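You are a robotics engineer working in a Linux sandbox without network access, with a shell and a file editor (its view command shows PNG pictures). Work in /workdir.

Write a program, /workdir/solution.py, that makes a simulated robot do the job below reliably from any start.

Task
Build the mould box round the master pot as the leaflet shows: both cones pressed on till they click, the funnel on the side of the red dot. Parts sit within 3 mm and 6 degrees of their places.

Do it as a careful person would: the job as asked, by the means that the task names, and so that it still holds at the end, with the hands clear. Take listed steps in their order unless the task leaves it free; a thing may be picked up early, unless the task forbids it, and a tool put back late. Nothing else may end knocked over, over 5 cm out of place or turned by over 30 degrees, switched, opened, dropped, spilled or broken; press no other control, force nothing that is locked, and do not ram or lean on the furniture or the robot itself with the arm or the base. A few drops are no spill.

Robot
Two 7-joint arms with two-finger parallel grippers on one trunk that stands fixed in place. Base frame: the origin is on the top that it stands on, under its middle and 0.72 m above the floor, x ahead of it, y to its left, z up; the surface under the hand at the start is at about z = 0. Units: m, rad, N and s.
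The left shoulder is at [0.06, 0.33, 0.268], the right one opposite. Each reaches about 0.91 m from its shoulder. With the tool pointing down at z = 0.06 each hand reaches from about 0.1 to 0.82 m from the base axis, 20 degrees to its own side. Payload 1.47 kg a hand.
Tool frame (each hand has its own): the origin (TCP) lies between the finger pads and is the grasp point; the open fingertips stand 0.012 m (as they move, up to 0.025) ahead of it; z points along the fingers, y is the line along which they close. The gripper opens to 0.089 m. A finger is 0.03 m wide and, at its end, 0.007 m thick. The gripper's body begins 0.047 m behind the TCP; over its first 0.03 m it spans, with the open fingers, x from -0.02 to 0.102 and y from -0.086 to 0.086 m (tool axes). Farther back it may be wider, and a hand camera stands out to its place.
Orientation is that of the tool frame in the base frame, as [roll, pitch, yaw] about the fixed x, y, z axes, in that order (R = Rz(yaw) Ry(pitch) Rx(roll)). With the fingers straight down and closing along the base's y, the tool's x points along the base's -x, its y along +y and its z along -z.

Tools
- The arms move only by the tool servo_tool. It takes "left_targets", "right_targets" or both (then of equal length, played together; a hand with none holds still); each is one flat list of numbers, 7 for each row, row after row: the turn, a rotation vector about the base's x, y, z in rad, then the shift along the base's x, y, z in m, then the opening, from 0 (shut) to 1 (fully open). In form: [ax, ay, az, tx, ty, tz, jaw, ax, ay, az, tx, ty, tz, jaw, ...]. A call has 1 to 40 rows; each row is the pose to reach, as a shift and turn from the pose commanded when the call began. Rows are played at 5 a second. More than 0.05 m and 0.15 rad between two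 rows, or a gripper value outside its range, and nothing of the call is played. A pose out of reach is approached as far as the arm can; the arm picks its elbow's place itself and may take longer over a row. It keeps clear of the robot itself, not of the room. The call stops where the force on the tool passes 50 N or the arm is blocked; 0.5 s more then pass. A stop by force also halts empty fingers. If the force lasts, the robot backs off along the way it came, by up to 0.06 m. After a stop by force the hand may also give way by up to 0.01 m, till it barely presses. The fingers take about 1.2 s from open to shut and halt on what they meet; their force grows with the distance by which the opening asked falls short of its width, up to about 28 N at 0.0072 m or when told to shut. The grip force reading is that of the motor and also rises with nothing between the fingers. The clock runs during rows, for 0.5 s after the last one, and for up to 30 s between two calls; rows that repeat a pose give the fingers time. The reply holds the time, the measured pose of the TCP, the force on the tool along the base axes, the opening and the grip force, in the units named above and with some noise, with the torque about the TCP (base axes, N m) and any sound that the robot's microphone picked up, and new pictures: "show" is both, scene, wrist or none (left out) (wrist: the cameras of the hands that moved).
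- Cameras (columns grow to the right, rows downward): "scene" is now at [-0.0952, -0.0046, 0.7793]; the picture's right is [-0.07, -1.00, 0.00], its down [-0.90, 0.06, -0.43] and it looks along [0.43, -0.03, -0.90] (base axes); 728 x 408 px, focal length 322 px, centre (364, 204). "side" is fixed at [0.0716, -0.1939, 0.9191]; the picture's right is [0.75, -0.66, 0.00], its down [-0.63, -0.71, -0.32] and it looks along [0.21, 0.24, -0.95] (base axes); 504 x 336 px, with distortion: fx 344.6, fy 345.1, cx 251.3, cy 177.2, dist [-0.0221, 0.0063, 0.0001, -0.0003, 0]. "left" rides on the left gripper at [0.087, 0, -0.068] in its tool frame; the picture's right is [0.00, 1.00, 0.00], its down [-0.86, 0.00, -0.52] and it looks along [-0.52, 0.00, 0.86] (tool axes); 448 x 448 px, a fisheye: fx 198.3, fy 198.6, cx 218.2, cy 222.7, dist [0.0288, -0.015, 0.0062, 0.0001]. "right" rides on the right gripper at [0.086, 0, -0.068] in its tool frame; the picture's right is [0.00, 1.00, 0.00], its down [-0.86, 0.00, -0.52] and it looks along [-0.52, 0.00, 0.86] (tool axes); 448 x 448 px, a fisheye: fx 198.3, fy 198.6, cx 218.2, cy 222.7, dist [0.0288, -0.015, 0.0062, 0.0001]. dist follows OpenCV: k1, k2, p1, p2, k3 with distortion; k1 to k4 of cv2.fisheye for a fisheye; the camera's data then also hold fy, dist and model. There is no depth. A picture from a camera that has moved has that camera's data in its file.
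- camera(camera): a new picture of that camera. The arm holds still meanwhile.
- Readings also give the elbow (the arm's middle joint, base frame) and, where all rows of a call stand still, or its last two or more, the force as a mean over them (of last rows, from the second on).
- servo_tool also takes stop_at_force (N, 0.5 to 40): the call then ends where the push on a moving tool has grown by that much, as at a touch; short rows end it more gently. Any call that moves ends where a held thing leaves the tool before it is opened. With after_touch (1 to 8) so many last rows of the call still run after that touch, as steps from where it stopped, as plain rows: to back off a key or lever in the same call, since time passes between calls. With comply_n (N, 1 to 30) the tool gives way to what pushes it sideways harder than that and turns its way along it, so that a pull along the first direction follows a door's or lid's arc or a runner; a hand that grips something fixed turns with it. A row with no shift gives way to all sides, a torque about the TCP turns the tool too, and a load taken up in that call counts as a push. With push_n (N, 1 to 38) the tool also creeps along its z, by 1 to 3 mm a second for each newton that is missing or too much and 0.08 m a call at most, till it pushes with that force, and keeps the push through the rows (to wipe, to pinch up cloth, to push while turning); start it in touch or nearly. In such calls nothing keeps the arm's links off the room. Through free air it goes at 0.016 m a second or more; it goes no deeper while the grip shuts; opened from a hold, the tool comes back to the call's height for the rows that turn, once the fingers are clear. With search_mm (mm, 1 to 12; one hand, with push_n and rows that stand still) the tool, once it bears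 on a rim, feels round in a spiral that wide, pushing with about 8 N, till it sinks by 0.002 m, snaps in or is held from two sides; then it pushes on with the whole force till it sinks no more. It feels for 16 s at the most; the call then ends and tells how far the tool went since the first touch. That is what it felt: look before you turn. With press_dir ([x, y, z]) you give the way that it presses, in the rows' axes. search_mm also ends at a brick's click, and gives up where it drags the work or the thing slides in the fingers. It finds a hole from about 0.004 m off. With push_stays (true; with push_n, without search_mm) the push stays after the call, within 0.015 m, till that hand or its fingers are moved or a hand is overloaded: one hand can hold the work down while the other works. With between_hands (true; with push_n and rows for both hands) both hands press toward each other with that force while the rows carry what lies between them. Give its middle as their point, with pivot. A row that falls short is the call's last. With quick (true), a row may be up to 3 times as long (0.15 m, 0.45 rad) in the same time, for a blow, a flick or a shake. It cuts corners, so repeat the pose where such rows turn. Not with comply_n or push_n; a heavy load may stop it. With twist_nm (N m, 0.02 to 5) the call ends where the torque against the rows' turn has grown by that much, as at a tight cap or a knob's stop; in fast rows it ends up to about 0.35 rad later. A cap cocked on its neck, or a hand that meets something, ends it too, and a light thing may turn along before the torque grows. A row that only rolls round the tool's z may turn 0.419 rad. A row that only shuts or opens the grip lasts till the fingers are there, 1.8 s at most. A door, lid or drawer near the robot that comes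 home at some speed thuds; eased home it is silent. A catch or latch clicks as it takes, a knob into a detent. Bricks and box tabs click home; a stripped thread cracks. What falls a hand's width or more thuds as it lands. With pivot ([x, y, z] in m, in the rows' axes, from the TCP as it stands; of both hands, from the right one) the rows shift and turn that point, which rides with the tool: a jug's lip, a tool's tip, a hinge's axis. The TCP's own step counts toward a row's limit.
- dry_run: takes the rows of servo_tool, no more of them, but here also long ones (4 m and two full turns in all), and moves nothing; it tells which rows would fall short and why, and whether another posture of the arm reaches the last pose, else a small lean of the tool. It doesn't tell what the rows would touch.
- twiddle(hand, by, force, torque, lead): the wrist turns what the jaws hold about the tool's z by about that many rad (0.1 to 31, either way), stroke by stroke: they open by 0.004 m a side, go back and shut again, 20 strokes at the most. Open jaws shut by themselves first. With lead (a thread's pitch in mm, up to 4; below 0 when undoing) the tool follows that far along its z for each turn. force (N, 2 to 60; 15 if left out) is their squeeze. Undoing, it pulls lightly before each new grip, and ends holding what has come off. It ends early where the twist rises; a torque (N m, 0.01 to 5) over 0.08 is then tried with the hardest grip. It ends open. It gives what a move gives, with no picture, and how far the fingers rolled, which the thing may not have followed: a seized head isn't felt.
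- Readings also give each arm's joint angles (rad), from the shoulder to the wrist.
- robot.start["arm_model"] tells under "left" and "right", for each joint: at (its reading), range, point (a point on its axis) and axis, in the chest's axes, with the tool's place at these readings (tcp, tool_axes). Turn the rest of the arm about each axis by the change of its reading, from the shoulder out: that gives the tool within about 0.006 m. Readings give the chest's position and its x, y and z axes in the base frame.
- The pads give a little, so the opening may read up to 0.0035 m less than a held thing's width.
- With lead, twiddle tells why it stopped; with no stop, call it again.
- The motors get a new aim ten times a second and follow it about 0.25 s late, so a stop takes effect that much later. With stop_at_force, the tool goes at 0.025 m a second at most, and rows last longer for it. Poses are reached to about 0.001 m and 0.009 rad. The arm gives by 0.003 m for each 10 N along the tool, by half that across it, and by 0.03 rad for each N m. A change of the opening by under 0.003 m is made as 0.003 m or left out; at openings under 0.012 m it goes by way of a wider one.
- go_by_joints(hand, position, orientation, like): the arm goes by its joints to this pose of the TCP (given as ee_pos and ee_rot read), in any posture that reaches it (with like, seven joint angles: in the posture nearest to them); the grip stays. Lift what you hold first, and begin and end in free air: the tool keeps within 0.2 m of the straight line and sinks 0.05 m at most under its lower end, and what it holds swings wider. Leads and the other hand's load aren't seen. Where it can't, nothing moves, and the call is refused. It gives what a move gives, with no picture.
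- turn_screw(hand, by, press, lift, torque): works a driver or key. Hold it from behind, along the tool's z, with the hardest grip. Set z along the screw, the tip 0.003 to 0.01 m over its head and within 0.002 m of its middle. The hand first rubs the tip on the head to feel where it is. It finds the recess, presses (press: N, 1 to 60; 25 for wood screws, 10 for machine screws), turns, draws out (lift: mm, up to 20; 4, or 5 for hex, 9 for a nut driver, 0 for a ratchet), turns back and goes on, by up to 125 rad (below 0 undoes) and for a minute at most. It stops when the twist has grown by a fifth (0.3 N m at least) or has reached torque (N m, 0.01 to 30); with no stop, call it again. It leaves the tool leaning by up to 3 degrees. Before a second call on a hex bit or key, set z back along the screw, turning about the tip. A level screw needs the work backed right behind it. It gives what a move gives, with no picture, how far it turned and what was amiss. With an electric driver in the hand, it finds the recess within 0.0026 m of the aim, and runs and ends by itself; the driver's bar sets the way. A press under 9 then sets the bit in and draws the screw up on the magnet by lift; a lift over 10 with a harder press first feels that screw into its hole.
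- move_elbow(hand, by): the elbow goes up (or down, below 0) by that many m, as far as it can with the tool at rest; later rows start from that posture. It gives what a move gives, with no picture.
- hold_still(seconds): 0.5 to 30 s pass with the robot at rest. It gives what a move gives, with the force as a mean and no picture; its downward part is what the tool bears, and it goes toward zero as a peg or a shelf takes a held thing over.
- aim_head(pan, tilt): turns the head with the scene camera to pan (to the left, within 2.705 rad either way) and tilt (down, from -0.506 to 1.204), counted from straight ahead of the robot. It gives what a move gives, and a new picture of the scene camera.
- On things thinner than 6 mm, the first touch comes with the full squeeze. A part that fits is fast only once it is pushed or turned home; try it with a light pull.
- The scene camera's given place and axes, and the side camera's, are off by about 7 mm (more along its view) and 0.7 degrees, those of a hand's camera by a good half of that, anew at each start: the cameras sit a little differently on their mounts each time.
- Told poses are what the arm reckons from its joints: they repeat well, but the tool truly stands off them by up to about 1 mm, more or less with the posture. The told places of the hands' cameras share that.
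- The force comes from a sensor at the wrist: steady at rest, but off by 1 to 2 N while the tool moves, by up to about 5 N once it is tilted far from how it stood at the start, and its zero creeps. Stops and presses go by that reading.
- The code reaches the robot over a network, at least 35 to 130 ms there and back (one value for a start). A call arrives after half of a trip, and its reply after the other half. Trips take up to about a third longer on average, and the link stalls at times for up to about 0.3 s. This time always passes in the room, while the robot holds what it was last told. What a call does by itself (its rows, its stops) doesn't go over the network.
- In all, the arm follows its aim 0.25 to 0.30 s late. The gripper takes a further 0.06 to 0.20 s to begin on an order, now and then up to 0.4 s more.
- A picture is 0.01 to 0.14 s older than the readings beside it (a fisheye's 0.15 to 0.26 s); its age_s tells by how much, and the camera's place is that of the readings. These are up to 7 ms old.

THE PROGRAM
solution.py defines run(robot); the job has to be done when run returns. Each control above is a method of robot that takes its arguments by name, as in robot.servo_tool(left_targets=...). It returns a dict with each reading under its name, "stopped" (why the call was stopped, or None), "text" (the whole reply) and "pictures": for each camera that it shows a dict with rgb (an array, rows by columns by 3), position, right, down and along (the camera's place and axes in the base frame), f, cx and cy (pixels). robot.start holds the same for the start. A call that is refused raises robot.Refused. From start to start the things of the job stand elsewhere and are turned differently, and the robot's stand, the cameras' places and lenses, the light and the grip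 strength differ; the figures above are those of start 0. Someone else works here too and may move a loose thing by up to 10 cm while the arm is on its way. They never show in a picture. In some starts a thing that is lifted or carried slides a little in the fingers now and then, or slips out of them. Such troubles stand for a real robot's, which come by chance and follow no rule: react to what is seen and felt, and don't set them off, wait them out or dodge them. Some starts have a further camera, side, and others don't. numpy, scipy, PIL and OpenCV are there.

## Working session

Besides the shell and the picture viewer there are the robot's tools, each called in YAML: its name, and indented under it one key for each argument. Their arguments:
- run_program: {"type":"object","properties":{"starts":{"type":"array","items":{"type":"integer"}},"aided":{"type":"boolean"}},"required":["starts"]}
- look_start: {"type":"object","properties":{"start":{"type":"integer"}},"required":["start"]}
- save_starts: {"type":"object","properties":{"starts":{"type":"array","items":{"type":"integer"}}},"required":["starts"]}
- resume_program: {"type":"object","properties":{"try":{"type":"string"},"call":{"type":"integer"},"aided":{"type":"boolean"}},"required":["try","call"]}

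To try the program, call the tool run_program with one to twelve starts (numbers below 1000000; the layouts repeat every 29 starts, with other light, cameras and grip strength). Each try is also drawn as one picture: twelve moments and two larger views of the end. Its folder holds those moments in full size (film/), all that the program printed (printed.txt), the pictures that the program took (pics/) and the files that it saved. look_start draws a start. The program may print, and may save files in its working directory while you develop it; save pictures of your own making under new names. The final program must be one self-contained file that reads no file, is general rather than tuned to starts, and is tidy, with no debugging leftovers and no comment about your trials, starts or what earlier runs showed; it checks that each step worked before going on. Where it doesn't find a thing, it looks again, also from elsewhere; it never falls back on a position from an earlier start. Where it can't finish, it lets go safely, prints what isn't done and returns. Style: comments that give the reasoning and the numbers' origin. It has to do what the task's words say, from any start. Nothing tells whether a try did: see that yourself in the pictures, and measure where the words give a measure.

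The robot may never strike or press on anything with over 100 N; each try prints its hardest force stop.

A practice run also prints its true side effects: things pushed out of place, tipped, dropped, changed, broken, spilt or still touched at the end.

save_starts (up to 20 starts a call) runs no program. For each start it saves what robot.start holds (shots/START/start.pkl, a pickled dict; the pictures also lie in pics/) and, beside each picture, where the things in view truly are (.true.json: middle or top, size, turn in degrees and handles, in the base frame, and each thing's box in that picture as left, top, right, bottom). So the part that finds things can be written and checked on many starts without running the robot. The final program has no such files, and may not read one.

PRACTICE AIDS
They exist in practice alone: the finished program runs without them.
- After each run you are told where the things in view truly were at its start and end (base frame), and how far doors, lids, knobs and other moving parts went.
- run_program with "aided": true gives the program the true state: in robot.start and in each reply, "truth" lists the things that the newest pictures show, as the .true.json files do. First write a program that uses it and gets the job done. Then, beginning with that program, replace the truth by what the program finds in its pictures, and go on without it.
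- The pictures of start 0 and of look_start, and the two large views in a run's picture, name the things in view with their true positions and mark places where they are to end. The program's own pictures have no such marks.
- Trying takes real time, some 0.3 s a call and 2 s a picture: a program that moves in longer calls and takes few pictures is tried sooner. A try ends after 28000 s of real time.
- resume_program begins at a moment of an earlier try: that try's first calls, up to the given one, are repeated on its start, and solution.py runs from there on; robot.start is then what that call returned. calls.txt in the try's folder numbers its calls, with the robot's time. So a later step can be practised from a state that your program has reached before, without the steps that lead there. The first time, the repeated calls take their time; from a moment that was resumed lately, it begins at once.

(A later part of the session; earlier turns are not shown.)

View /workdir/view/m.png

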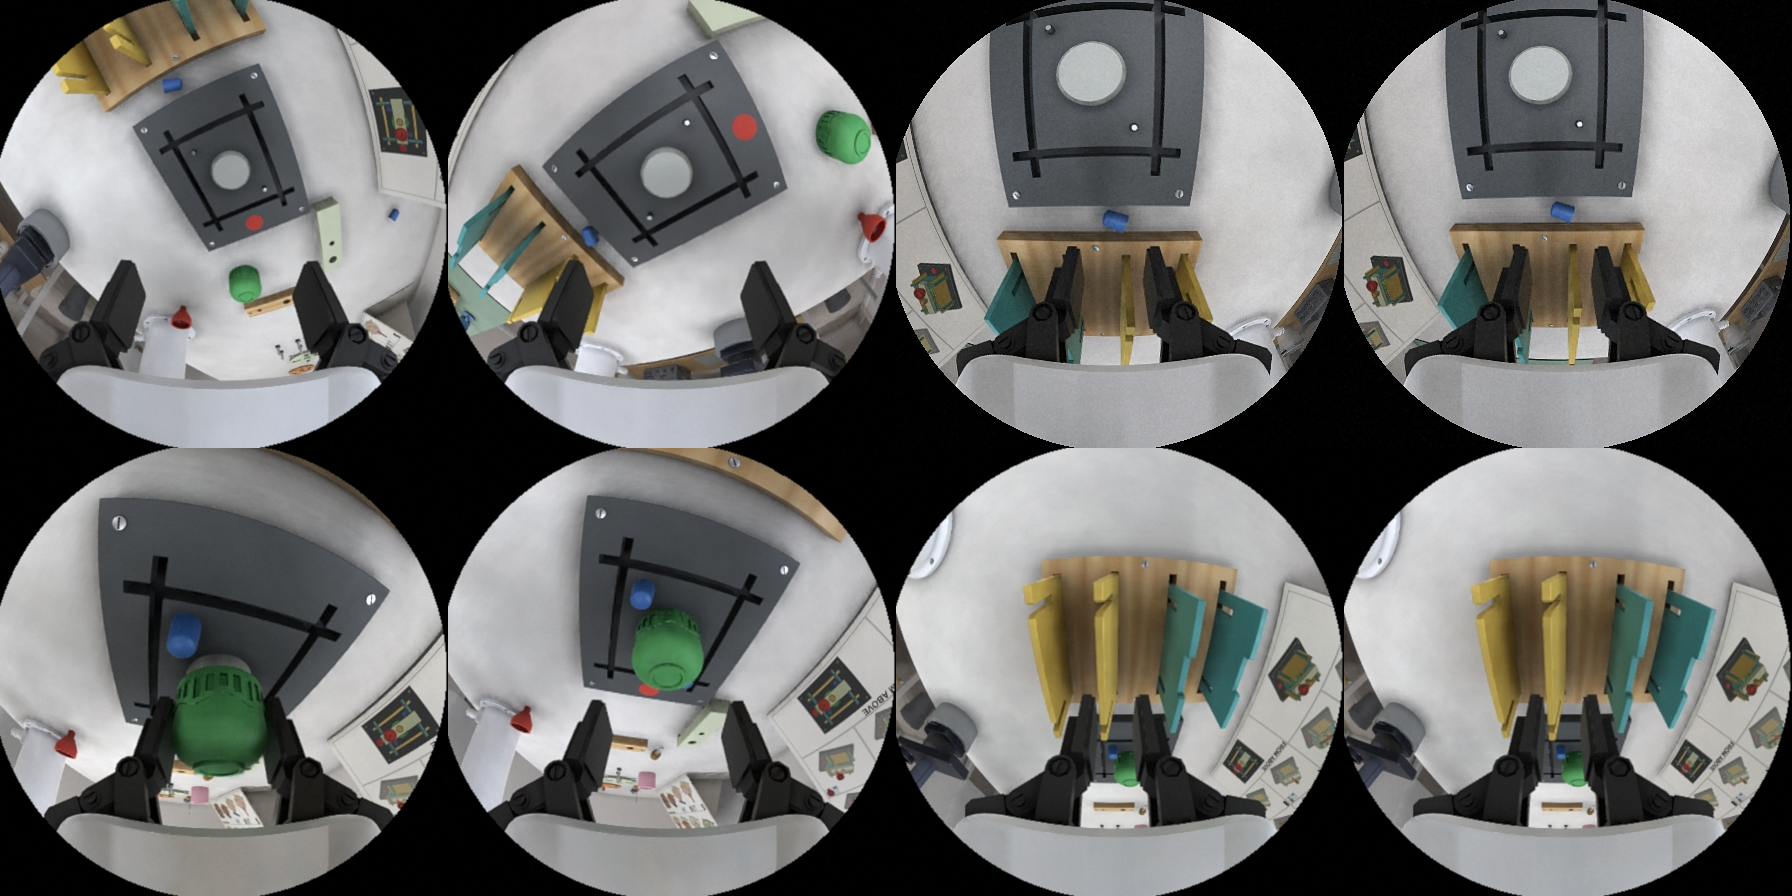

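```bash
cd /workdir && ls && wc -l src/*.py && cat build.sh && cat src/a_geometry.py
```

```text
build.sh
exp
pics
runs
shots
solution.py
src
src_v1
src_v2
start0
tools
view
   363 src/a_geometry.py
   482 src/b_vision.py
   208 src/c_arm.py
   145 src/c_bench.py
   506 src/d_hands.py
   269 src/e_job.py
   131 src/z_debug.py
  2104 total
#!/bin/bash
# dev build keeps lines tagged #DBG; "final" strips them
cd /workdir
if [ "$1" = final ]; then cat src/[a-e]_*.py | grep -v '#DBG' > solution.py
else cat src/[a-e]_*.py src/z_debug.py $1 > solution.py; fi
python -c "import ast;ast.parse(open('/workdir/solution.py').read())"
"""Build the mould box round the master pot, in the leaflet's order.

    cones -> pot -> long walls -> short walls -> bridge -> weight pin -> funnel

The scene camera gives a rough map.  Everything precise comes from the hand cameras:
the known outlines of the parts are fitted to the edges in their pictures.  Just before
a part is put in, the held part and its seat are measured in one and the same picture,
so errors of the arm and of the camera's mount cancel.  The last millimetres are felt.

Poses are 4 x 4 matrices.  Lengths are in metres, except outlines, which are given in
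millimetres.  The parts' measures were taken from calibrated pictures of the kit.
"""
import contextlib
import itertools
from collections import namedtuple

import cv2
import numpy as np
from scipy.ndimage import gaussian_filter1d
from scipy.spatial import cKDTree
from scipy.spatial.transform import Rotation

MM = 1e-3
DEG = np.pi / 180
UP = np.array([0.0, 0.0, 1.0])
FINGERS_DOWN = np.diag([1.0, -1, -1, 1])


# --------------------------------------------------------------------------- poses

def frame(shift=(0, 0, 0), turn=(0, 0, 0)):
    """A pose from a shift and a rotation vector."""
    pose = np.eye(4)
    pose[:3, :3] = cv2.Rodrigues(np.array(turn, float))[0]
    pose[:3, 3] = shift
    return pose


def spot(x=0.0, y=0.0, z=0.0, yaw=0.0):
    return frame((x, y, z), (0, 0, yaw))


def inverse(pose):
    return np.linalg.inv(pose)


def carry(pose, points):
    return points @ pose[:3, :3].T + pose[:3, 3]


def shifted(pose, shift):
    return frame(shift) @ pose


def raised(pose, height):
    return shifted(pose, UP * height)


def backed(tool, distance):
    """A tool pose drawn back as steeply upward as the plane between its pads allows."""
    return shifted(tool, unit(UP - tool[2, 1] * tool[:3, 1]) * distance)


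def turned(pose, turn, about):
    """The pose turned by a rotation vector (base axes) about a point."""
    return frame(about, turn) @ shifted(pose, -np.asarray(about))


def turn_between(start, end):
    return Rotation.from_matrix(end[:3, :3] @ start[:3, :3].T).as_rotvec()


def norm(vector):
    return np.linalg.norm(vector, axis=-1)


def unit(vector):
    return vector / (norm(vector)[..., None] + 1e-12)


def wrap(angle):
    return (angle + np.pi) % (2 * np.pi) - np.pi


def azimuth(vector):
    return np.arctan2(vector[1], vector[0])


def level(angle):
    return np.array([np.cos(angle), np.sin(angle), 0.0])


def lean_of(pose):
    """The angle between a part's own z axis and the vertical."""
    return np.arccos(np.clip(pose[2, 2], -1, 1))


def tool_pose(position, heading, tilt=0.0):
    """Fingers down and the camera toward `heading`; a positive tilt lifts the camera's side."""
    return spot(*position, heading) @ frame(turn=(0, -tilt, 0)) @ FINGERS_DOWN


def lean_turn(tool):
    """The rotation vector that has taken a tool's fingers away from straight down."""
    return unit(np.cross(tool[:3, 2], UP)) * np.arccos(np.clip(-tool[2, 2], -1, 1))


def upright(tool):
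    return turned(tool, -lean_turn(tool), tool[:3, 3])


def between(start, end, share):
    pose = frame(turn=turn_between(start, end) * share) @ start
    pose[:3, 3] = start[:3, 3] + (end[:3, 3] - start[:3, 3]) * share
    return pose


def apart(first, second):
    """The distance and the angle between two poses."""
    return np.array([norm(first[:3, 3] - second[:3, 3]), norm(turn_between(first, second))])


def box_span(origin, rays, low, high):
    """Where rays enter and leave an axis-aligned box (they miss it if enter > leave)."""
    rays = np.where(np.abs(rays) < 1e-9, 1e-9, rays)
    first, second = (low - origin) / rays, (high - origin) / rays
    return np.minimum(first, second).max(-1), np.maximum(first, second).min(-1)


# --------------------------------------------------------------------------- shapes

class Shape:
    """An anticlockwise outline in the x-z plane, either extruded along y or spun round z.

    The origin is the middle of the bottom.  `tint` names the colour channel in which
    the shape stands out; `marks` are further edges on its top, as (channel, points,
    tangents, outward directions).
    """

    def __init__(self, half_outline, tint, thickness=None, marks=()):
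        half = np.array(half_outline, float) * MM
        self.outline = np.vstack([half, half[::-1] * [-1, 1]])
        self.tint, self.marks, self.spun = tint, marks, thickness is None
        width = half[:, 0].max()
        self.depth = width if self.spun else thickness * MM / 2
        self.low = np.array([-width, -self.depth, half[:, 1].min()])
        self.high = np.array([width, self.depth, half[:, 1].max()])
        self.box = np.array([[self.low, self.high]])
        self.middle = (self.low + self.high) / 2
        self.radius = norm(self.high - self.middle)
        self.sides = np.roll(self.outline, -1, 0) - self.outline
        self.normals = unit(self.sides[:, ::-1] * [1, -1])
        self.ridges = self._spun_ridges(len(half)) if self.spun else self._extruded_ridges()
        self.skin = self._skin()

    def _spun_ridges(self, count):
        rows = []
        for i in range(count):
            radius, height = self.outline[i]
            for angle in np.linspace(0, 2 * np.pi, max(12, int(radius * 2400)), endpoint=False):
                out = level(angle)
                faces = [out * n[0] + UP * n[1] for n in (self.normals[i - 1], self.normals[i])]
                if self._convex(i):
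                    rows.append([out * radius + UP * height, np.cross(UP, out), *faces])
        return np.array(rows)

    def _extruded_ridges(self):
        rows, across = [], np.array([0.0, 1.0, 0.0])

        def lift(flat):
            return np.array([flat[0], 0.0, flat[1]])

        for i, corner in enumerate(self.outline):
            side, face = lift(self.sides[i]), lift(self.normals[i])
            for share in spread(norm(side), 5 * MM):
                for sign in (-1, 1):
                    point = lift(corner) + side * share + across * sign * self.depth
                    rows.append([point, unit(side), face, across * sign])
            if self._convex(i):
                # A wall's ends are only 6 mm wide but tell where it is lengthwise: sample densely.
                for share in spread(2 * self.depth, max(self.depth / 6, 1.2 * MM)):
                    point = lift(corner) + across * (2 * share - 1) * (self.depth - 0.8 * MM)
                    rows.append([point, across, lift(self.normals[i - 1]), face])
        return np.array(rows)

    def _convex(self, i):
        return self.sides[i - 1] @ self.normals[i] > 0

    def _skin(self):
        """Points on the surface, 5 mm apart (10 on large things): the shape as an obstacle."""
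        pitch = 5 * MM if self.radius < 0.125 else 10 * MM
        counts = np.ceil((self.high - self.low) / pitch).astype(int) + 1
        axes = [np.linspace(*span) for span in zip(self.low, self.high, counts)]
        grid = np.stack(np.meshgrid(*axes), -1).reshape(-1, 3)
        gap = self.distance(grid)
        return np.vstack([grid[(gap < 1e-6) & (gap > -0.8 * pitch)], self.ridges[:, 0]])

    def distance(self, points):
        """Signed distance of points (in the shape's frame) from its surface."""
        first = np.hypot(points[..., 0], points[..., 1]) if self.spun else points[..., 0]
        offset = np.stack([first, points[..., 2]], -1)[..., None, :] - self.outline
        share = np.clip((offset * self.sides).sum(-1) / (self.sides ** 2).sum(-1), 0, 1)
        gap = norm(offset - share[..., None] * self.sides).min(-1)
        rise = np.where(self.sides[:, 1] == 0, 1e-12, self.sides[:, 1])
        along = offset[..., 1] / rise
        passed = (offset[..., 1] > 0) != (offset[..., 1] > self.sides[:, 1])
        inside = (passed & (offset[..., 0] < along * self.sides[:, 0])).sum(-1) % 2 == 1
        gap = np.where(inside, -gap, gap)
        return gap if self.spun else np.maximum(gap, np.abs(points[..., 1]) - self.depth)

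    def edges(self, eye, creases=False):
        """The edges seen from `eye`, as a list like `marks`: silhouette, marks, creases."""
        point, tangent, first, second = self.ridges.transpose(1, 0, 2)
        facing = [((eye - point) * face).sum(1) > 0 for face in (first, second)]
        ridges = np.stack([point, tangent, unit(first + second)], 1)
        rim = list(ridges[facing[0] != facing[1]])
        if self.spun:
            rim += self._flanks(eye)
        found = [(self.tint, *np.array(rim).transpose(1, 0, 2))]
        found += [mark for mark in self.marks if eye[2] > mark[1][0, 2]]
        if creases:
            chosen = facing[0] & facing[1] & (np.abs(tangent[:, 1]) > 0.9)
            found.append(("crease", *ridges[chosen].transpose(1, 0, 2)))
        return found

    def _flanks(self, eye):
        """The lines along which the sight grazes each cone-shaped section."""
        rows = []
        for i in range(len(self.outline) // 2 - 1):
            (radius, height), side, face = self.outline[i], self.sides[i], self.normals[i]
            if face[0] < 0.05:
                continue
            cosine = (radius - face[1] * (eye[2] - height) / face[0]) / (norm(eye[:2]) + 1e-9)
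            for sign in (-1, 1) if abs(cosine) < 1 else ():
                out = level(azimuth(eye) + sign * np.arccos(cosine))
                slope = out * side[0] + UP * side[1]
                for share in spread(norm(side), 2 * MM):
                    rows.append([out * radius + UP * height + slope * share, unit(slope),
                                 out * face[0] + UP * face[1]])
        return rows

    def blocks(self, eye, points, beyond=False):
        """Which sight lines from the eye to the points (or on beyond them) meet the shape."""
        rays = points - eye
        enter, leave = box_span(eye, rays, self.low, self.high)
        enter = np.maximum(enter, 1.0 if beyond else 0.0)
        leave = leave if beyond else np.minimum(leave, 1.0)
        hit = enter < leave
        if hit.any():
            steps = np.linspace(enter[hit], leave[hit], 14, axis=1)[:, 1:-1, None]
            hit[hit] = (self.distance(eye + steps * rays[hit, None]) < 0).any(1)
        return hit


def spread(length, spacing):
    """Evenly spread shares of a length, clear of its ends."""
    count = max(1, int(round(length / spacing)))
    return (np.arange(count) + 0.5) / count


def disc_mark(tint, x, z, radius):
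    out = np.array([level(a) for a in np.linspace(0, 2 * np.pi, 24, endpoint=False)])
    return tint, (np.array([x, 0, z]) + radius * out) * MM, np.cross(UP, out), out


def groove_marks():
    """The upper edges of the four grooves (6.5 mm wide) between their crossings."""
    rows = []
    for along, across, offset, reach in (((1, 0, 0), (0, 1, 0), 44, 46), ((0, 1, 0), (1, 0, 0), 53, 37)):
        along, across = np.array(along, float), np.array(across, float)
        for side, edge in itertools.product((-1, 1), repeat=2):
            for step in [*np.linspace(-reach, reach, 14), -reach - 17, reach + 17]:
                point = along * step + across * (side * offset + edge * 3.25) + UP * 16
                rows.append([point * MM, along, across * edge])
    return ("dark", *np.array(rows).transpose(1, 0, 2))


# The plate's x axis points at the red dot, the bridge's at the funnel's hole.
PLATE = Shape([(95, 0), (95, 16)], "dark", 150, [groove_marks(), disc_mark("red", 77.5, 16, 11)])
BOSS = Shape([(22.5, 16), (21, 26)], None)
PEG = Shape([(2.5, 0), (2.5, 7.5)], None)
RACK = Shape([(85, 0), (85, 16)], "wood", 194)
HOLDER = Shape([(55, 0), (55, 19)], "wood", 30)
COLUMN = Shape([(50, 0), (50, 400)], None)      # the trunk, or an arm's pedestal
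CONE = Shape([(7.9, 0), (6.7, 17.2), (5, 19), (2.4, 20)], "blue")
POT = Shape([(25.3, 0), (25.3, 32), (23.1, 39), (17.7, 44), (11.5, 45.5), (11.5, 48)], "green")
LONG_WALL = Shape([(70, 0), (70, 84), (58, 84), (56.5, 80), (56.5, 42), (49.5, 42), (49.5, 80), (48, 84)],
                  "yellow", 6)
SHORT_WALL = Shape([(40.5, 0), (40.5, 42), (47.5, 42), (47.5, 0), (61, 0), (61, 84), (18, 84), (18, 76)],
                   "teal", 6)
BRIDGE = Shape([(57, 8), (57, 0), (64, 0), (64, 24)], "sage", 34,
               [disc_mark("dark", 0, 24, 4.4), disc_mark("dark", 36, 24, 7.3)])
PIN = Shape([(2, 0), (3.3, 1.5), (3.3, 40), (10, 40), (10, 59), (9, 60)], "brass")
FUNNEL = Shape([(5.3, 0), (6.4, 1.5), (6.4, 12), (9.3, 12), (20, 29.5), (20, 42)], "red")

WALLS = (LONG_WALL, SHORT_WALL)

PLATE_TOP = 16 * MM
RED_DOT = Shape([(11, 0), (11, 0.2)], "red"), spot(77.5 * MM, 0, PLATE_TOP)
BOSS_TOP = 26.5 * MM
PEGS = (spot(36 * MM, 27 * MM, PLATE_TOP), spot(-36 * MM, -27 * MM, PLATE_TOP))

# The walls stand 55 mm apart in the rack, 4 mm above the table, the long ones first.
RACK_SLOTS = [(shape, spot(0, y * MM, 4 * MM)) for shape, y in
              ((LONG_WALL, -82.5), (LONG_WALL, -27.5), (SHORT_WALL, 27.5), (SHORT_WALL, 82.5))]


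# --------------------------------------------------------------------------- the gripper

FULL_OPENING = 0.0887
FINGER_WIDTH = 0.030
AMPLE = 0.02        # more clearance than this makes no difference


def tip_ahead(opening):
    """How far the fingertips stand ahead of the TCP; the linkage swings them on an arc."""
    return np.interp(opening, [0, 0.013, 0.027, 0.04, 0.053, 0.071, 0.089],
                     [0.0243, 0.0247, 0.0246, 0.0236, 0.0219, 0.018, 0.012])


def gripper_boxes(opening):
    """The gripper as boxes (low corner, high corner) in the tool frame; the pads come first."""
    tip, pad = tip_ahead(opening) / MM, opening / 2 / MM
    boxes = []
    for (x, y, z) in (((-15, 15), (pad, pad + 7), (tip - 20, tip)),            # pad
                      ((-15, 15), (pad, pad + 12), (tip - 45, tip - 19)),      # finger
                      ((-15, 15), (pad, pad + 26), (-50, tip - 42)),           # its hinge
                      ((-8, 8), (pad, min(pad + 48, 86)), (-85, tip - 58))):   # knuckle
        boxes += [(x, y, z), (x, (-y[1], -y[0]), z)]
    boxes += [((-23, 33), (-53, 53), (-85, -47)),       # body
              ((-38, 38), (-53, 53), (-160, -85)),
              ((-58, -35), (-20, 20), (-125, -85)),     # block on its back
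              ((30, 108), (-18, 18), (-130, -47)),      # camera and bracket
              ((-48, 48), (-48, 48), (-290, -160))]     # wrist
    return np.array(boxes, float).transpose(0, 2, 1) * MM


def clearances(pose, boxes, obstacles):
    """Each box's least distance from obstacle points (negative: inside), up to AMPLE."""
    points = carry(inverse(pose), obstacles)
    near = ((points > boxes[:, 0].min(0) - AMPLE) & (points < boxes[:, 1].max(0) + AMPLE)).all(1)
    return box_distances(boxes, points[near, None]).min(0, initial=AMPLE)


def box_distances(boxes, points):
    outside = np.maximum(boxes[:, 0] - points, points - boxes[:, 1])
    return norm(np.maximum(outside, 0)) + np.minimum(outside.max(-1), 0)


def lowest_points(pose, boxes):
    """The height of each box's lowest corner."""
    return pose[2, 3] + (boxes * pose[2, :3]).min(1).sum(1)


def gap_between(first, second):
    """The least distance between two grippers, each given as (pose, opening), up to AMPLE."""
    shares = np.stack(np.meshgrid(*[np.linspace(0, 1, 5)] * 3), -1).reshape(-1, 1, 3)
    gaps = []
    for (pose, opening), (other, other_opening) in ((first, second), (second, first)):
        low, high = gripper_boxes(other_opening).transpose(1, 0, 2)
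        points = carry(other, (low + shares * (high - low)).reshape(-1, 3))
        gaps.append(clearances(pose, gripper_boxes(opening), points).min())
    return min(gaps)
```

```bash
cd /workdir && cat src/b_vision.py
```

```text
# --------------------------------------------------------------------------- pictures

# Channels, as weights of red, green and blue; they are linear across a blurred edge.  Where
# the weights add up to zero they ignore grey things and shadows.  The pale bridge needs a
# share of brightness too, to stand out from the yellow walls.
CHANNELS = {"blue": (-0.5, -0.5, 1), "green": (-0.5, 1, -0.5), "red": (1, -0.5, -0.5),
            "yellow": (-0.5, 1, -0.5), "teal": (-1, 0.5, 0.5), "brass": (0.5, 0.5, -1),
            "sage": (-0.7, 1.7, -0.7), "wood": (0.7, 0, -0.7),
            "dark": (-1 / 3,) * 3, "crease": (1 / 3,) * 3}
# Colour classes after white balance: hue from, hue to (degrees), saturation from, to.
CLASSES = {"blue": (200, 240, 0.36, 1), "green": (100, 150, 0.33, 1), "red": (345, 372, 0.5, 1),
           "yellow": (41, 60, 0.52, 1), "teal": (160, 198, 0.3, 1), "brass": (36, 54, 0.42, 1),
           "sage": (58, 112, 0.045, 0.3), "wood": (20, 36, 0.3, 0.72)}


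class View:
    """A picture and its camera.  A hand's camera is placed by its `mount` on the tool."""

    def __init__(self, picture, tool=None, mount=None, opening=None):
        axes = np.stack([picture[key] for key in ("right", "down", "along")], 1)
        told = frame(picture["position"], Rotation.from_matrix(axes).as_rotvec())
        self.pose = told if tool is None else tool @ mount
        self.tool, self.opening = tool, opening
        self.focal = np.array([picture["f"], picture.get("fy", picture["f"])])
        self.centre = np.array([picture["cx"], picture["cy"]])
        self.bend = picture["dist"] if picture.get("model") == "fisheye" else None
        rgb = picture["rgb"].astype(np.float32)
        self.size = np.array(rgb.shape[1::-1])
        self.rgb = rgb * (190 / self._white(rgb)).astype(np.float32)
        self._channels, self._hsv = {}, None

    def _white(self, rgb):
        """The table is the brightest large surface, and grey: it gives the white balance."""
        pixels = rgb[:int(len(rgb) * 0.75):2, ::2].reshape(-1, 3)
        pixels = pixels[np.ptp(pixels, axis=1) < 0.3 * pixels.max(1)]
        bright = pixels.mean(1)
        return np.median(pixels[bright >= 0.65 * np.percentile(bright, 93)], axis=0)

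    @property
    def eye(self):
        return self.pose[:3, 3]

    def _stretch(self, angle):
        return 1 + sum(k * angle ** (2 * i + 2) for i, k in enumerate(self.bend))

    def pixels(self, points, pose=None):
        pose = self.pose if pose is None else pose
        local = (points - pose[:3, 3]) @ pose[:3, :3]
        if self.bend is None:
            scale = 1 / np.maximum(local[..., 2], 1e-6)
        else:
            radius = norm(local[..., :2]) + 1e-12
            angle = np.arctan2(radius, local[..., 2])
            scale = angle * self._stretch(angle) / radius
        return self.centre + self.focal * local[..., :2] * scale[..., None]

    def rays(self, pixels):
        flat = (pixels - self.centre) / self.focal
        radius = norm(flat)[..., None] + 1e-12
        if self.bend is None:
            angle = np.arctan(radius)
        else:
            angle = radius
            for _ in range(5):
                angle = radius / self._stretch(angle)
        return np.concatenate([flat / radius * np.sin(angle), np.cos(angle)], -1) @ self.pose[:3, :3].T

    def on_level(self, pixels, height):
        """Where the pixels' rays meet a level plane."""
        rays = self.rays(pixels)
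        return self.eye + rays * ((height - self.eye[2]) / np.minimum(rays[..., 2:], -1e-3))

    def shows(self, points):
        """Which points lie in the picture, and not behind the camera's own gripper."""
        pixels = self.pixels(points)
        inside = ((pixels > 2) & (pixels < self.size - 3)).all(-1)
        if self.bend is not None:
            inside &= norm(pixels - self.size / 2) < self.size[0] / 2 - 7
        if self.tool is not None:
            back = inverse(self.tool)
            eye = carry(back, self.eye)
            # The soft pads stand about a millimetre farther out than the reading says.
            boxes, margin = gripper_boxes(self.opening + 2 * MM)[:9], np.array([0.7, 0, 0.7]) * MM
            enter, leave = box_span(eye, (carry(back, points) - eye)[..., None, :],
                                    boxes[:, 0] - margin, boxes[:, 1] + margin)
            inside &= ~((enter < leave) & (enter < 1) & (leave > 0)).any(-1)
        return inside

    def channel(self, tint):
        if tint not in self._channels:
            self._channels[tint] = self.rgb @ np.float32(CHANNELS[tint])
        return self._channels[tint]

    def mask(self, tint):
        """The pixels of a colour class."""
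        if self._hsv is None:
            smooth = cv2.GaussianBlur(self.rgb, (0, 0), 0.7 if self.bend is None else 1.0)
            self._hsv = cv2.cvtColor(smooth, cv2.COLOR_RGB2HSV).transpose(2, 0, 1)
        hue, saturation, value = self._hsv
        first, last, least, most = CLASSES[tint]
        darkest = 80 if tint == "sage" else 30      # below that, grain makes up colours
        return (((hue - first) % 360 <= last - first) & (saturation >= least)
                & (saturation <= most) & (value > darkest))

    def sample(self, image, points):
        """An image's values at a 2-D array of points in space."""
        return sample(image, self.pixels(points))

    def outlines(self, pixels, things):
        """Which pixels lie on the boxes of some things, widened by what their poses may be off."""
        rays, hit = self.rays(pixels), np.zeros(pixels.shape[:-1], bool)
        for shape, pose in things:
            eye = carry(inverse(pose), self.eye)
            margin = MM + 0.01 * norm(eye)
            enter, leave = box_span(eye, rays @ pose[:3, :3], shape.low - margin, shape.high + margin)
            hit |= (enter < leave) & (leave > 0)
        return hit

    def blobs(self, tint, height, smallest, largest, known=()):
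        """Patches of a colour, off the known things, with an area between two bounds (m^2).

        Each is returned as its pixels' points on the level of `height`.
        """
        mask = self.mask(tint).astype(np.uint8)
        mask[mask > 0] = ~self.outlines(np.argwhere(mask)[:, ::-1], known)
        mask = cv2.morphologyEx(mask, cv2.MORPH_CLOSE, np.ones((3, 3), np.uint8))
        count, labels, stats, centres = cv2.connectedComponentsWithStats(mask)
        found = []
        for label in range(1, count):
            centre = self.on_level(centres[label], height)
            pixel = norm(np.cross(*(self.rays(centres[label] + np.eye(2)) - self.rays(centres[label]))))
            area = stats[label, cv2.CC_STAT_AREA] * pixel * norm(centre - self.eye) ** 2
            if smallest < area < largest and stats[label, cv2.CC_STAT_AREA] > 5:
                found.append(self.on_level(np.argwhere(labels == label)[:, ::-1], height))
        return found


def sample(image, pixels, smoothness=cv2.INTER_LINEAR):
    pixels = np.clip(pixels, -10, 2000).astype(np.float32)
    return cv2.remap(image.astype(np.float32, copy=False), pixels[..., 0], pixels[..., 1], smoothness,
                     borderMode=cv2.BORDER_REPLICATE)


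# --------------------------------------------------------------------------- fitting outlines

def find_edges(view, tint, points, tangents, outward, reach):
    """Seek each model edge up to `reach` pixels across itself.

    Returns the pixels found, the directions of search and which edges were found.
    """
    pixels = view.pixels(points)
    along = unit(view.pixels(points + 1e-4 * tangents) - pixels)
    across = along[:, ::-1] * [1, -1]
    across *= np.where(((view.pixels(points + 1e-4 * outward) - pixels) * across).sum(1) < 0, -1, 1)[:, None]
    steps = np.arange(-reach - 2, reach + 2.01, 0.5)
    line = pixels[:, None] + steps[:, None] * across[:, None]
    profile = np.mean([sample(view.channel(tint), line + k * along[:, None], cv2.INTER_CUBIC)
                       for k in (-1, 0, 1)], axis=0)
    # The channel falls on leaving the shape; at a crease either face may be the lighter.
    fall = -2 * gaussian_filter1d(profile, 1.5, axis=1, order=1)
    fall = np.abs(fall) if tint == "crease" else fall
    before, here, after = fall[:, 2:-4], fall[:, 3:-3], fall[:, 4:-2]
    merit = np.where((here >= before) & (here > after), here, 0) * np.exp(-0.7 * (steps[3:-3] / reach) ** 2)
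    best = np.arange(len(points)), merit.argmax(1)
    before, here, after = before[best], here[best], after[best]
    offset = steps[3:-3][best[1]] + 0.25 * np.clip((before - after) / (before - 2 * here + after - 1e-9), -1, 1)
    return pixels + offset[:, None] * across, across, (merit[best] > 0) & (here > 1.8)


def coloured(shape, points):
    """Which of a shape's points have its colour: of the pin, only the head."""
    return points[:, 2] > (39 * MM if shape is PIN else -np.inf)


def seen_edges(view, shape, pose, others, reach, creases=False):
    """Match a shape's unhidden edges: (model points, pixels, directions, found, on the silhouette)."""
    eye = carry(inverse(pose), view.eye)
    matches = []
    for kind, (tint, points, tangents, outward) in enumerate(shape.edges(eye, creases)):
        # Test a point just off the edge: it must be in sight, and for a silhouette
        # nothing of the same colour may lie behind it.
        aside = unit(np.cross(tangents, eye - points))
        aside *= np.sign((aside * outward).sum(1))[:, None]
        probe = points + (aside * norm(points - eye)[:, None] / 200 if kind == 0 else unit(eye - points) * MM)
        probe = carry(pose, probe)
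        keep = view.shows(probe) & coloured(shape, points)
        for other, place in [(shape, pose), *others]:
            if not keep.any():
                break
            back = inverse(place)
            origin, points_there = carry(back, view.eye), carry(back, probe[keep])
            slack = 0 if place is pose else 3 * MM      # what the shape stands on does not hide it
            hidden = other.blocks(origin, points_there + unit(origin - points_there) * slack)
            if kind == 0 and other.tint == tint:
                hidden |= other.blocks(origin, points_there, beyond=True)
            keep[keep] = ~hidden
        if keep.any():
            turn = pose[:3, :3].T
            found = find_edges(view, tint, carry(pose, points[keep]), tangents[keep] @ turn, outward[keep] @ turn, reach)
            matches.append((points[keep], *found, np.full(keep.sum(), kind == 0)))
    return [np.concatenate(column) for column in zip(*matches)] if matches else None


class Fit:
    """Fit parameters so that shapes' edges lie on the pictures' edges.

    layout(x) lists (shape, pose) and lens(x), if given, is the camera's mount.
    `doubt` holds the parameters' standard deviations about zero, their prior value.
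    Shading makes a silhouette look up to a pixel larger or smaller all round; this `swell`
    is fitted too, lest it be taken for distance.  The result has x, the first shape's
    pose, the `count` of edge points, and their `merit`, from 0 to 1 for a perfect match.
    """

    def __init__(self, views, layout, doubt, reaches, others=(), lens=None, creases=False):
        self.layout, self.lens, self.doubt = layout, lens, np.array(doubt, float)
        self.x, self.swell = np.zeros(len(doubt)), 0.0
        for reach in reaches:
            self.matches = self._match(views, others, reach, creases)
            if not self.matches:
                break
            self.found, self.outer = (np.concatenate([match[k] for match in self.matches]) for k in (-2, -1))
            for _ in range(3):
                self._improve(max(0.35, reach / 4))
        self.pose = layout(self.x)[0][1]
        self.count = self.merit = 0
        if self.matches:
            self.count, self.merit = len(self.found), np.mean(self.found / (1 + (self._misses(self.x) / 0.5) ** 2))

    def _match(self, views, others, reach, creases):
        things, matches = self.layout(self.x), []
        for view in views:
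            if self.lens:
                view.pose = view.tool @ self.lens(self.x)
            for i, thing in enumerate(things):
                match = seen_edges(view, *thing, [*others, *things[:i], *things[i + 1:]], reach, creases)
                if match:
                    matches.append((view, i, *match))
        return matches

    def _misses(self, x):
        things = self.layout(x)
        lens = self.lens(x) if self.lens else None
        return self.swell * self.outer + np.concatenate([
            ((view.pixels(carry(things[i][1], points), view.tool @ lens if self.lens else None) - pixels)
             * across).sum(1) for view, i, points, pixels, across, *_ in self.matches])

    def _improve(self, scale):
        """One Gauss-Newton step with Cauchy weights; an edge counts as good to 0.5 pixels."""
        miss, doubt = self._misses(self.x), np.append(self.doubt, 0.25)
        slopes = [(self._misses(self.x + step) - miss) * 1e3 for step in np.diag(self.doubt) * 1e-3]
        slopes, state = np.stack([*slopes, self.outer * doubt[-1]], 1), np.append(self.x, self.swell)
        weight = self.found / (1 + (miss / scale) ** 2) / 0.5 ** 2
        normal = slopes.T @ (slopes * weight[:, None]) + np.eye(len(state))
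        state -= doubt * np.linalg.solve(normal, slopes.T @ (weight * miss) + state / doubt)
        self.x, self.swell = state[:-1], state[-1]


def fit_free(views, shape, guess, shift, turn, reaches, others=(), axes=np.eye(3), **options):
    """Fit one shape that may be off its guess by `shift` along and `turn` about three axes."""
    middle = carry(guess, shape.middle)

    def layout(x):
        return [(shape, shifted(turned(guess, axes @ x[3:], middle), axes @ x[:3]))]

    doubt = np.maximum([*np.broadcast_to(shift, 3), *np.broadcast_to(turn, 3)], 1e-6)
    return Fit(views, layout, doubt, reaches, others, **options)


# --------------------------------------------------------------------------- the rough map

def grid_on(origin, first, second, spans, pitch):
    """Points on a plane: rows run along `second`, columns along `first`."""
    columns, rows = (np.arange(low, high, pitch) for low, high in spans)
    return np.asarray(origin) + columns[None, :, None] * first + rows[:, None, None] * second


def best_match(image, template):
    _, score, _, corner = cv2.minMaxLoc(cv2.matchTemplate(image, template, cv2.TM_CCOEFF_NORMED))
    return score, corner[::-1]


def find_plate(view):
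    """The plate's pose from its pattern on the table: dark, with a light boss and a red dot."""
    pitch = 4 * MM
    table = grid_on(UP * PLATE_TOP, level(0), level(np.pi / 2), ((-0.05, 0.8), (-0.7, 0.7)), pitch)
    image = np.dstack([np.minimum(-view.sample(view.channel("dark"), table), 170),
                       view.sample(view.channel("red"), table)])
    best = 0.55, None
    for yaw in np.arange(0, 360, 5) * DEG:
        x, y, _ = grid_on((0, 0, 0), level(-yaw), level(np.pi / 2 - yaw), ((-0.104, 0.105),) * 2, pitch).T
        dark = (np.abs(x) < PLATE.high[0]) & (np.abs(y) < PLATE.high[1]) & (np.hypot(x, y) > BOSS.depth)
        template = np.dstack([170 - 110 * dark.T, 150 * (np.hypot(x - 77.5 * MM, y) < 11 * MM).T])
        score, (row, column) = best_match(image, template.astype(np.float32))
        if score > best[0]:
            best = score, spot(*table[row, column, :2] + 0.104, 0, yaw)
    return best[1]


def find_rack(view, plate):
    """The rack's pose: where its walls cover the yellow and the teal best."""
    masks = {shape: cv2.GaussianBlur(view.mask(shape.tint).astype(np.float32), (0, 0), 1.5)
             for shape in (LONG_WALL, SHORT_WALL)}
    face = grid_on((0, 0, 0), level(0), UP, ((-0.058, 0.06), (0.045, 0.085)), 0.0128).reshape(-1, 3)

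    def cover(pose):
        return np.mean([view.sample(masks[shape], carry(pose @ slot, face)[None]) for shape, slot in RACK_SLOTS])

    guesses = [spot(*points.mean(0)[:2], 0, yaw) @ spot(y=-0.055)
               for points in view.blobs("teal", 0.06, 20e-4, 300e-4)
               for yaw in np.arange(0, 360, 15) * DEG if norm(points.mean(0) - plate[:3, 3]) < 0.45]
    if not guesses:
        return None
    best = max(guesses, key=cover)
    for step in np.repeat([0.02, 0.01, 0.005, 0.0025], 3):
        best = max((best @ spot(x * step, y * step, 0, yaw * step * 8)
                    for x, y, yaw in itertools.product((0, -1, 1), repeat=3)), key=cover)
    return best if cover(best) > 0.5 else None


# The leaflet (420 x 295 mm) leans back by 30 degrees.  Its frame lies in the middle of its
# lower edge, with x pointing behind it.  Its drawings: mm to the right, mm up the sheet,
# half width, half height, darkness.
LEAFLET_UP = np.array([0.5, 0.0, 0.866])
LEAFLET_DRAWINGS = [(-102, 50, 42, 32, 0.7), (100, 47, 46, 37, 0.75), (-152, 220, 38, 24, 0.75),
                    *((right, 220, 38, 24, 0.45) for right in (-51, 50, 151)),
                    *((right, 125, 30, 24, 0.35) for right in (-152, -51, 50, 151))]
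LEAFLET = Shape([(210, 0), (210, 295)], None, 4)
LEAFLET_SHEET = frame(turn=(0, 30 * DEG, 0)) @ spot(yaw=np.pi / 2)


def find_leaflet(view, plate):
    """The leaflet's pose: where its sheet would have to stand to show its drawings so."""
    pitch = 7 * MM
    right, up, _ = grid_on((0, 0, 0), level(0), level(np.pi / 2), ((-210, 211), (0, 260)), pitch / MM).T
    template = sum(dark * (np.hypot((right - x) / a, (up - y) / b) < 1) for x, y, a, b, dark in LEAFLET_DRAWINGS)
    template = cv2.GaussianBlur(template.T.astype(np.float32), (0, 0), 0.8)
    darkness = cv2.GaussianBlur(view.channel("dark"), (0, 0), 1.2)
    best = 0.45, None
    for ahead, yaw in itertools.product(np.arange(0.08, 0.36, 0.005), np.arange(-15, 16, 2.5) * DEG):
        pose = spot(plate[0, 3] + ahead, plate[1, 3], 0, yaw)
        sheet = carry(pose, grid_on((0, 0, 0), level(-np.pi / 2), LEAFLET_UP, ((-0.45, 0.45), (0, 0.26)), pitch))
        score, (_, column) = best_match(view.sample(darkness, sheet), template)
        if score > best[0]:
            best = score, spot(*sheet[0, column + template.shape[1] // 2], yaw)
    return best[1]


# --------------------------------------------------------------------------- loose parts

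# The usual ways in which a part rests, as its lean (degrees), the most likely first, and the
# bounds of the area of its colour (cm^2).
RESTS = {CONE: [95, 0], POT: [0], PIN: [90], FUNNEL: [0, 65], BRIDGE: [0],
         LONG_WALL: [0], SHORT_WALL: [0], HOLDER: [0]}
AREAS = {CONE: (0.4, 8), POT: (6, 45), PIN: (0.5, 9), FUNNEL: (3.5, 25), BRIDGE: (8, 80),
         LONG_WALL: (7, 250), SHORT_WALL: (7, 250), HOLDER: (10, 70)}


def colour_centre(shape):
    return UP * {PIN: 50 * MM, FUNNEL: 28 * MM}.get(shape, shape.middle[2])


def resting(shape, lean, yaw, floor=0.0):
    """The part at rest, with the centre of its colour above the origin."""
    pose = spot(yaw=yaw) @ frame(turn=(0, lean * DEG, 0)) @ frame(-colour_centre(shape))
    return raised(pose, floor - carry(pose, shape.ridges[:, 0])[:, 2].min())


def covers(view, shape, pose, blob):
    """The share of a blob's pixels that the shape accounts for."""
    back = inverse(pose)
    points = view.on_level(view.pixels(blob[::len(blob) // 150 + 1]), -0.001)
    return shape.blocks(carry(back, view.eye), carry(back, points)).mean()


def pin_direction(view, head):
    """Which way a lying pin's head points.  The steel shaft is as grey as the table, so its
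    edges are faint, but it shows as a streak that is lighter or darker than both its sides."""
    def streak(yaw):
        strip = grid_on(head, level(yaw + np.pi / 2), -level(yaw), ((-0.007, 0.007), (0.014, 0.046)), 0.7 * MM)
        strip = view.sample(view.channel("crease"), strip)
        sides = np.array([strip[:, 5:-5] - strip[:, :-10], strip[:, 5:-5] - strip[:, 10:]])
        return max(np.sqrt(np.maximum((sign * sides).min(0), 0)).mean(0).max() for sign in (1, -1))

    return max(np.arange(0, 360, 1.5) * DEG, key=streak)


def identify(view, shape, blob, floor, others):
    """Try each usual rest and each direction of a part on a blob; returns the best fit."""
    pixel = view.pixels(blob).mean(0)
    pixel_size = norm(blob.mean(0) - view.eye) / view.focal[0]
    reach = np.clip(0.3 * shape.radius / pixel_size, 3, 12)
    directions, doubt = np.arange(0, 360, 30) * DEG, 0.3
    if shape is PIN:
        directions, doubt = [pin_direction(view, view.on_level(pixel, floor + PIN.depth))], 0.01
    if not shape.spun:      # an oblong part lies along the blob's main axis
        main = azimuth(np.linalg.eigh(np.cov(blob[:, :2].T))[1][:, 1])
        directions = main, main + np.pi

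    def fit(guess, reaches):
        found = fit_free([view], shape, guess, (0.01, 0.01, 0), (0, 0, doubt), reaches, others)
        found.merit *= covers(view, shape, found.pose, blob) * (found.count > 8)
        return found

    fits = []
    for lean in RESTS[shape]:
        for yaw in [0] if shape.spun and lean == 0 else directions:
            pose = resting(shape, lean, yaw, floor)
            centre = carry(pose, colour_centre(shape))
            fits.append(fit(shifted(pose, view.on_level(pixel, centre[2]) - centre), [reach, 3]))
    fits.sort(key=lambda found: -found.merit)
    return max((fit(found.pose, [3, 2]) for found in fits[:4]), key=lambda found: found.merit)


def rough_poses(views, patches, shape, others):
    """Poses in which a part about fills a patch of pixels in each of several pictures.

    A random search: many guesses wander, in ever smaller steps, to where the part's points
    show its colour (or may be hidden) and the patches' sight lines meet the part's box.
    """
    chance = np.random.default_rng(0)
    points = shape.skin[coloured(shape, shape.skin)] - colour_centre(shape)
    low, high, points = points.min(0), points.max(0), chance.choice(points, 120)
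    across = [np.eye(3) - np.outer(ray, ray) for ray in map(View.rays, views, [patch.mean(0) for patch in patches])]
    centre = np.linalg.solve(sum(across), sum(part @ view.eye for part, view in zip(across, views)))
    tall = [thing for thing in others if thing[0] not in (PLATE, RACK, BOSS, PEG)]
    evidence = []
    for view, patch in zip(views, patches):
        grid = np.stack(np.meshgrid(*map(np.arange, view.size)), -1)
        distance = norm(centre - view.eye)
        hidden = view.outlines(grid, tall) | ~view.shows(view.eye + view.rays(grid) * distance)
        gaps = [cv2.distanceTransform(np.uint8(~mask), cv2.DIST_L2, 3) for mask in (view.mask(shape.tint), hidden)]
        evidence.append((view, np.minimum(gaps[0], gaps[1] + 1) * distance / view.focal[0],
                         view.rays(chance.choice(patch, 80))))

    def cost(turns, places):
        cloud = points @ turns.transpose(0, 2, 1) + places[:, None]
        total = np.maximum(-cloud[..., 2].min(1), 0)
        for view, gap, rays in evidence:
            enter, leave = box_span((view.eye - places)[:, None] @ turns, rays @ turns, low, high)
            total += sample(gap, view.pixels(cloud)).mean(1) + np.clip(enter - leave, 0, 0.4 * shape.radius).mean(1)
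        return total

    turns, places = Rotation.random(500, random_state=0).as_matrix(), np.tile(centre, (500, 1))
    costs = cost(turns, places)
    for step in np.geomspace(0.3, 0.01, 90):
        new_turns = Rotation.from_rotvec(chance.normal(0, step, places.shape)).as_matrix() @ turns
        new_places = places + chance.normal(0, step * 0.5 * shape.radius, places.shape)
        new_costs = cost(new_turns, new_places)
        better = new_costs < costs
        turns[better], places[better], costs[better] = new_turns[better], new_places[better], new_costs[better]
        kept = np.argsort(costs)[:max(40, int(len(costs) * 0.96))]
        turns, places, costs = turns[kept], places[kept], costs[kept]
    poses = []
    for turn, place in zip(turns, places):      # keep those that differ by more than half turns
        axes = [2] if shape.spun else [0, 1, 2]
        if all(np.abs((turn * pose[:3, :3]).sum(0))[axes].min() < 0.95 for pose in poses):
            poses.append(frame(place, Rotation.from_matrix(turn).as_rotvec()))
    flips = np.vstack([np.zeros(3), np.eye(3) * np.pi])[:4 if shape is BRIDGE else 2]
    return [pose @ frame(turn=flip) @ frame(-colour_centre(shape)) for pose in poses[:4] for flip in flips]


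def identify_tumbled(views, blobs, shape, likely, others):
    """Find a part's pose, whatever it is, from a blob in each of several pictures; returns the fit.

    The `likely` poses, such as its seat, win unless another fits clearly better.
    """
    def fit(guess, shift, turn, reaches, bonus):
        found = fit_free(views, shape, guess, shift, turn, reaches, others)
        cover = np.mean([covers(view, shape, found.pose, blob) for view, blob in zip(views, blobs)])
        sunk = carry(found.pose, shape.ridges[:, 0])[:, 2].min() < -5 * MM
        found.merit *= cover * bonus * (found.count > 20 and not sunk)
        return found

    patches = [view.pixels(blob) for view, blob in zip(views, blobs)]
    fits = [fit(pose, 0.005, 0.1, [8, 5, 3, 2], 1) for pose in rough_poses(views, patches, shape, others)]
    best = max(fits + [fit(pose, 0.001, 0.01, [4, 3, 2], 1.15) for pose in likely], key=lambda found: found.merit)
    trace("   tumbled:", np.round([found.merit for found in fits], 2), show(best.pose))  #DBG
    if shape.spun:      # give it the spin that `resting` would
        best.pose = spot(*best.pose[:3, 3], azimuth(best.pose[:3, 2])) @ frame(turn=(0, lean_of(best.pose), 0))
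    return best
```

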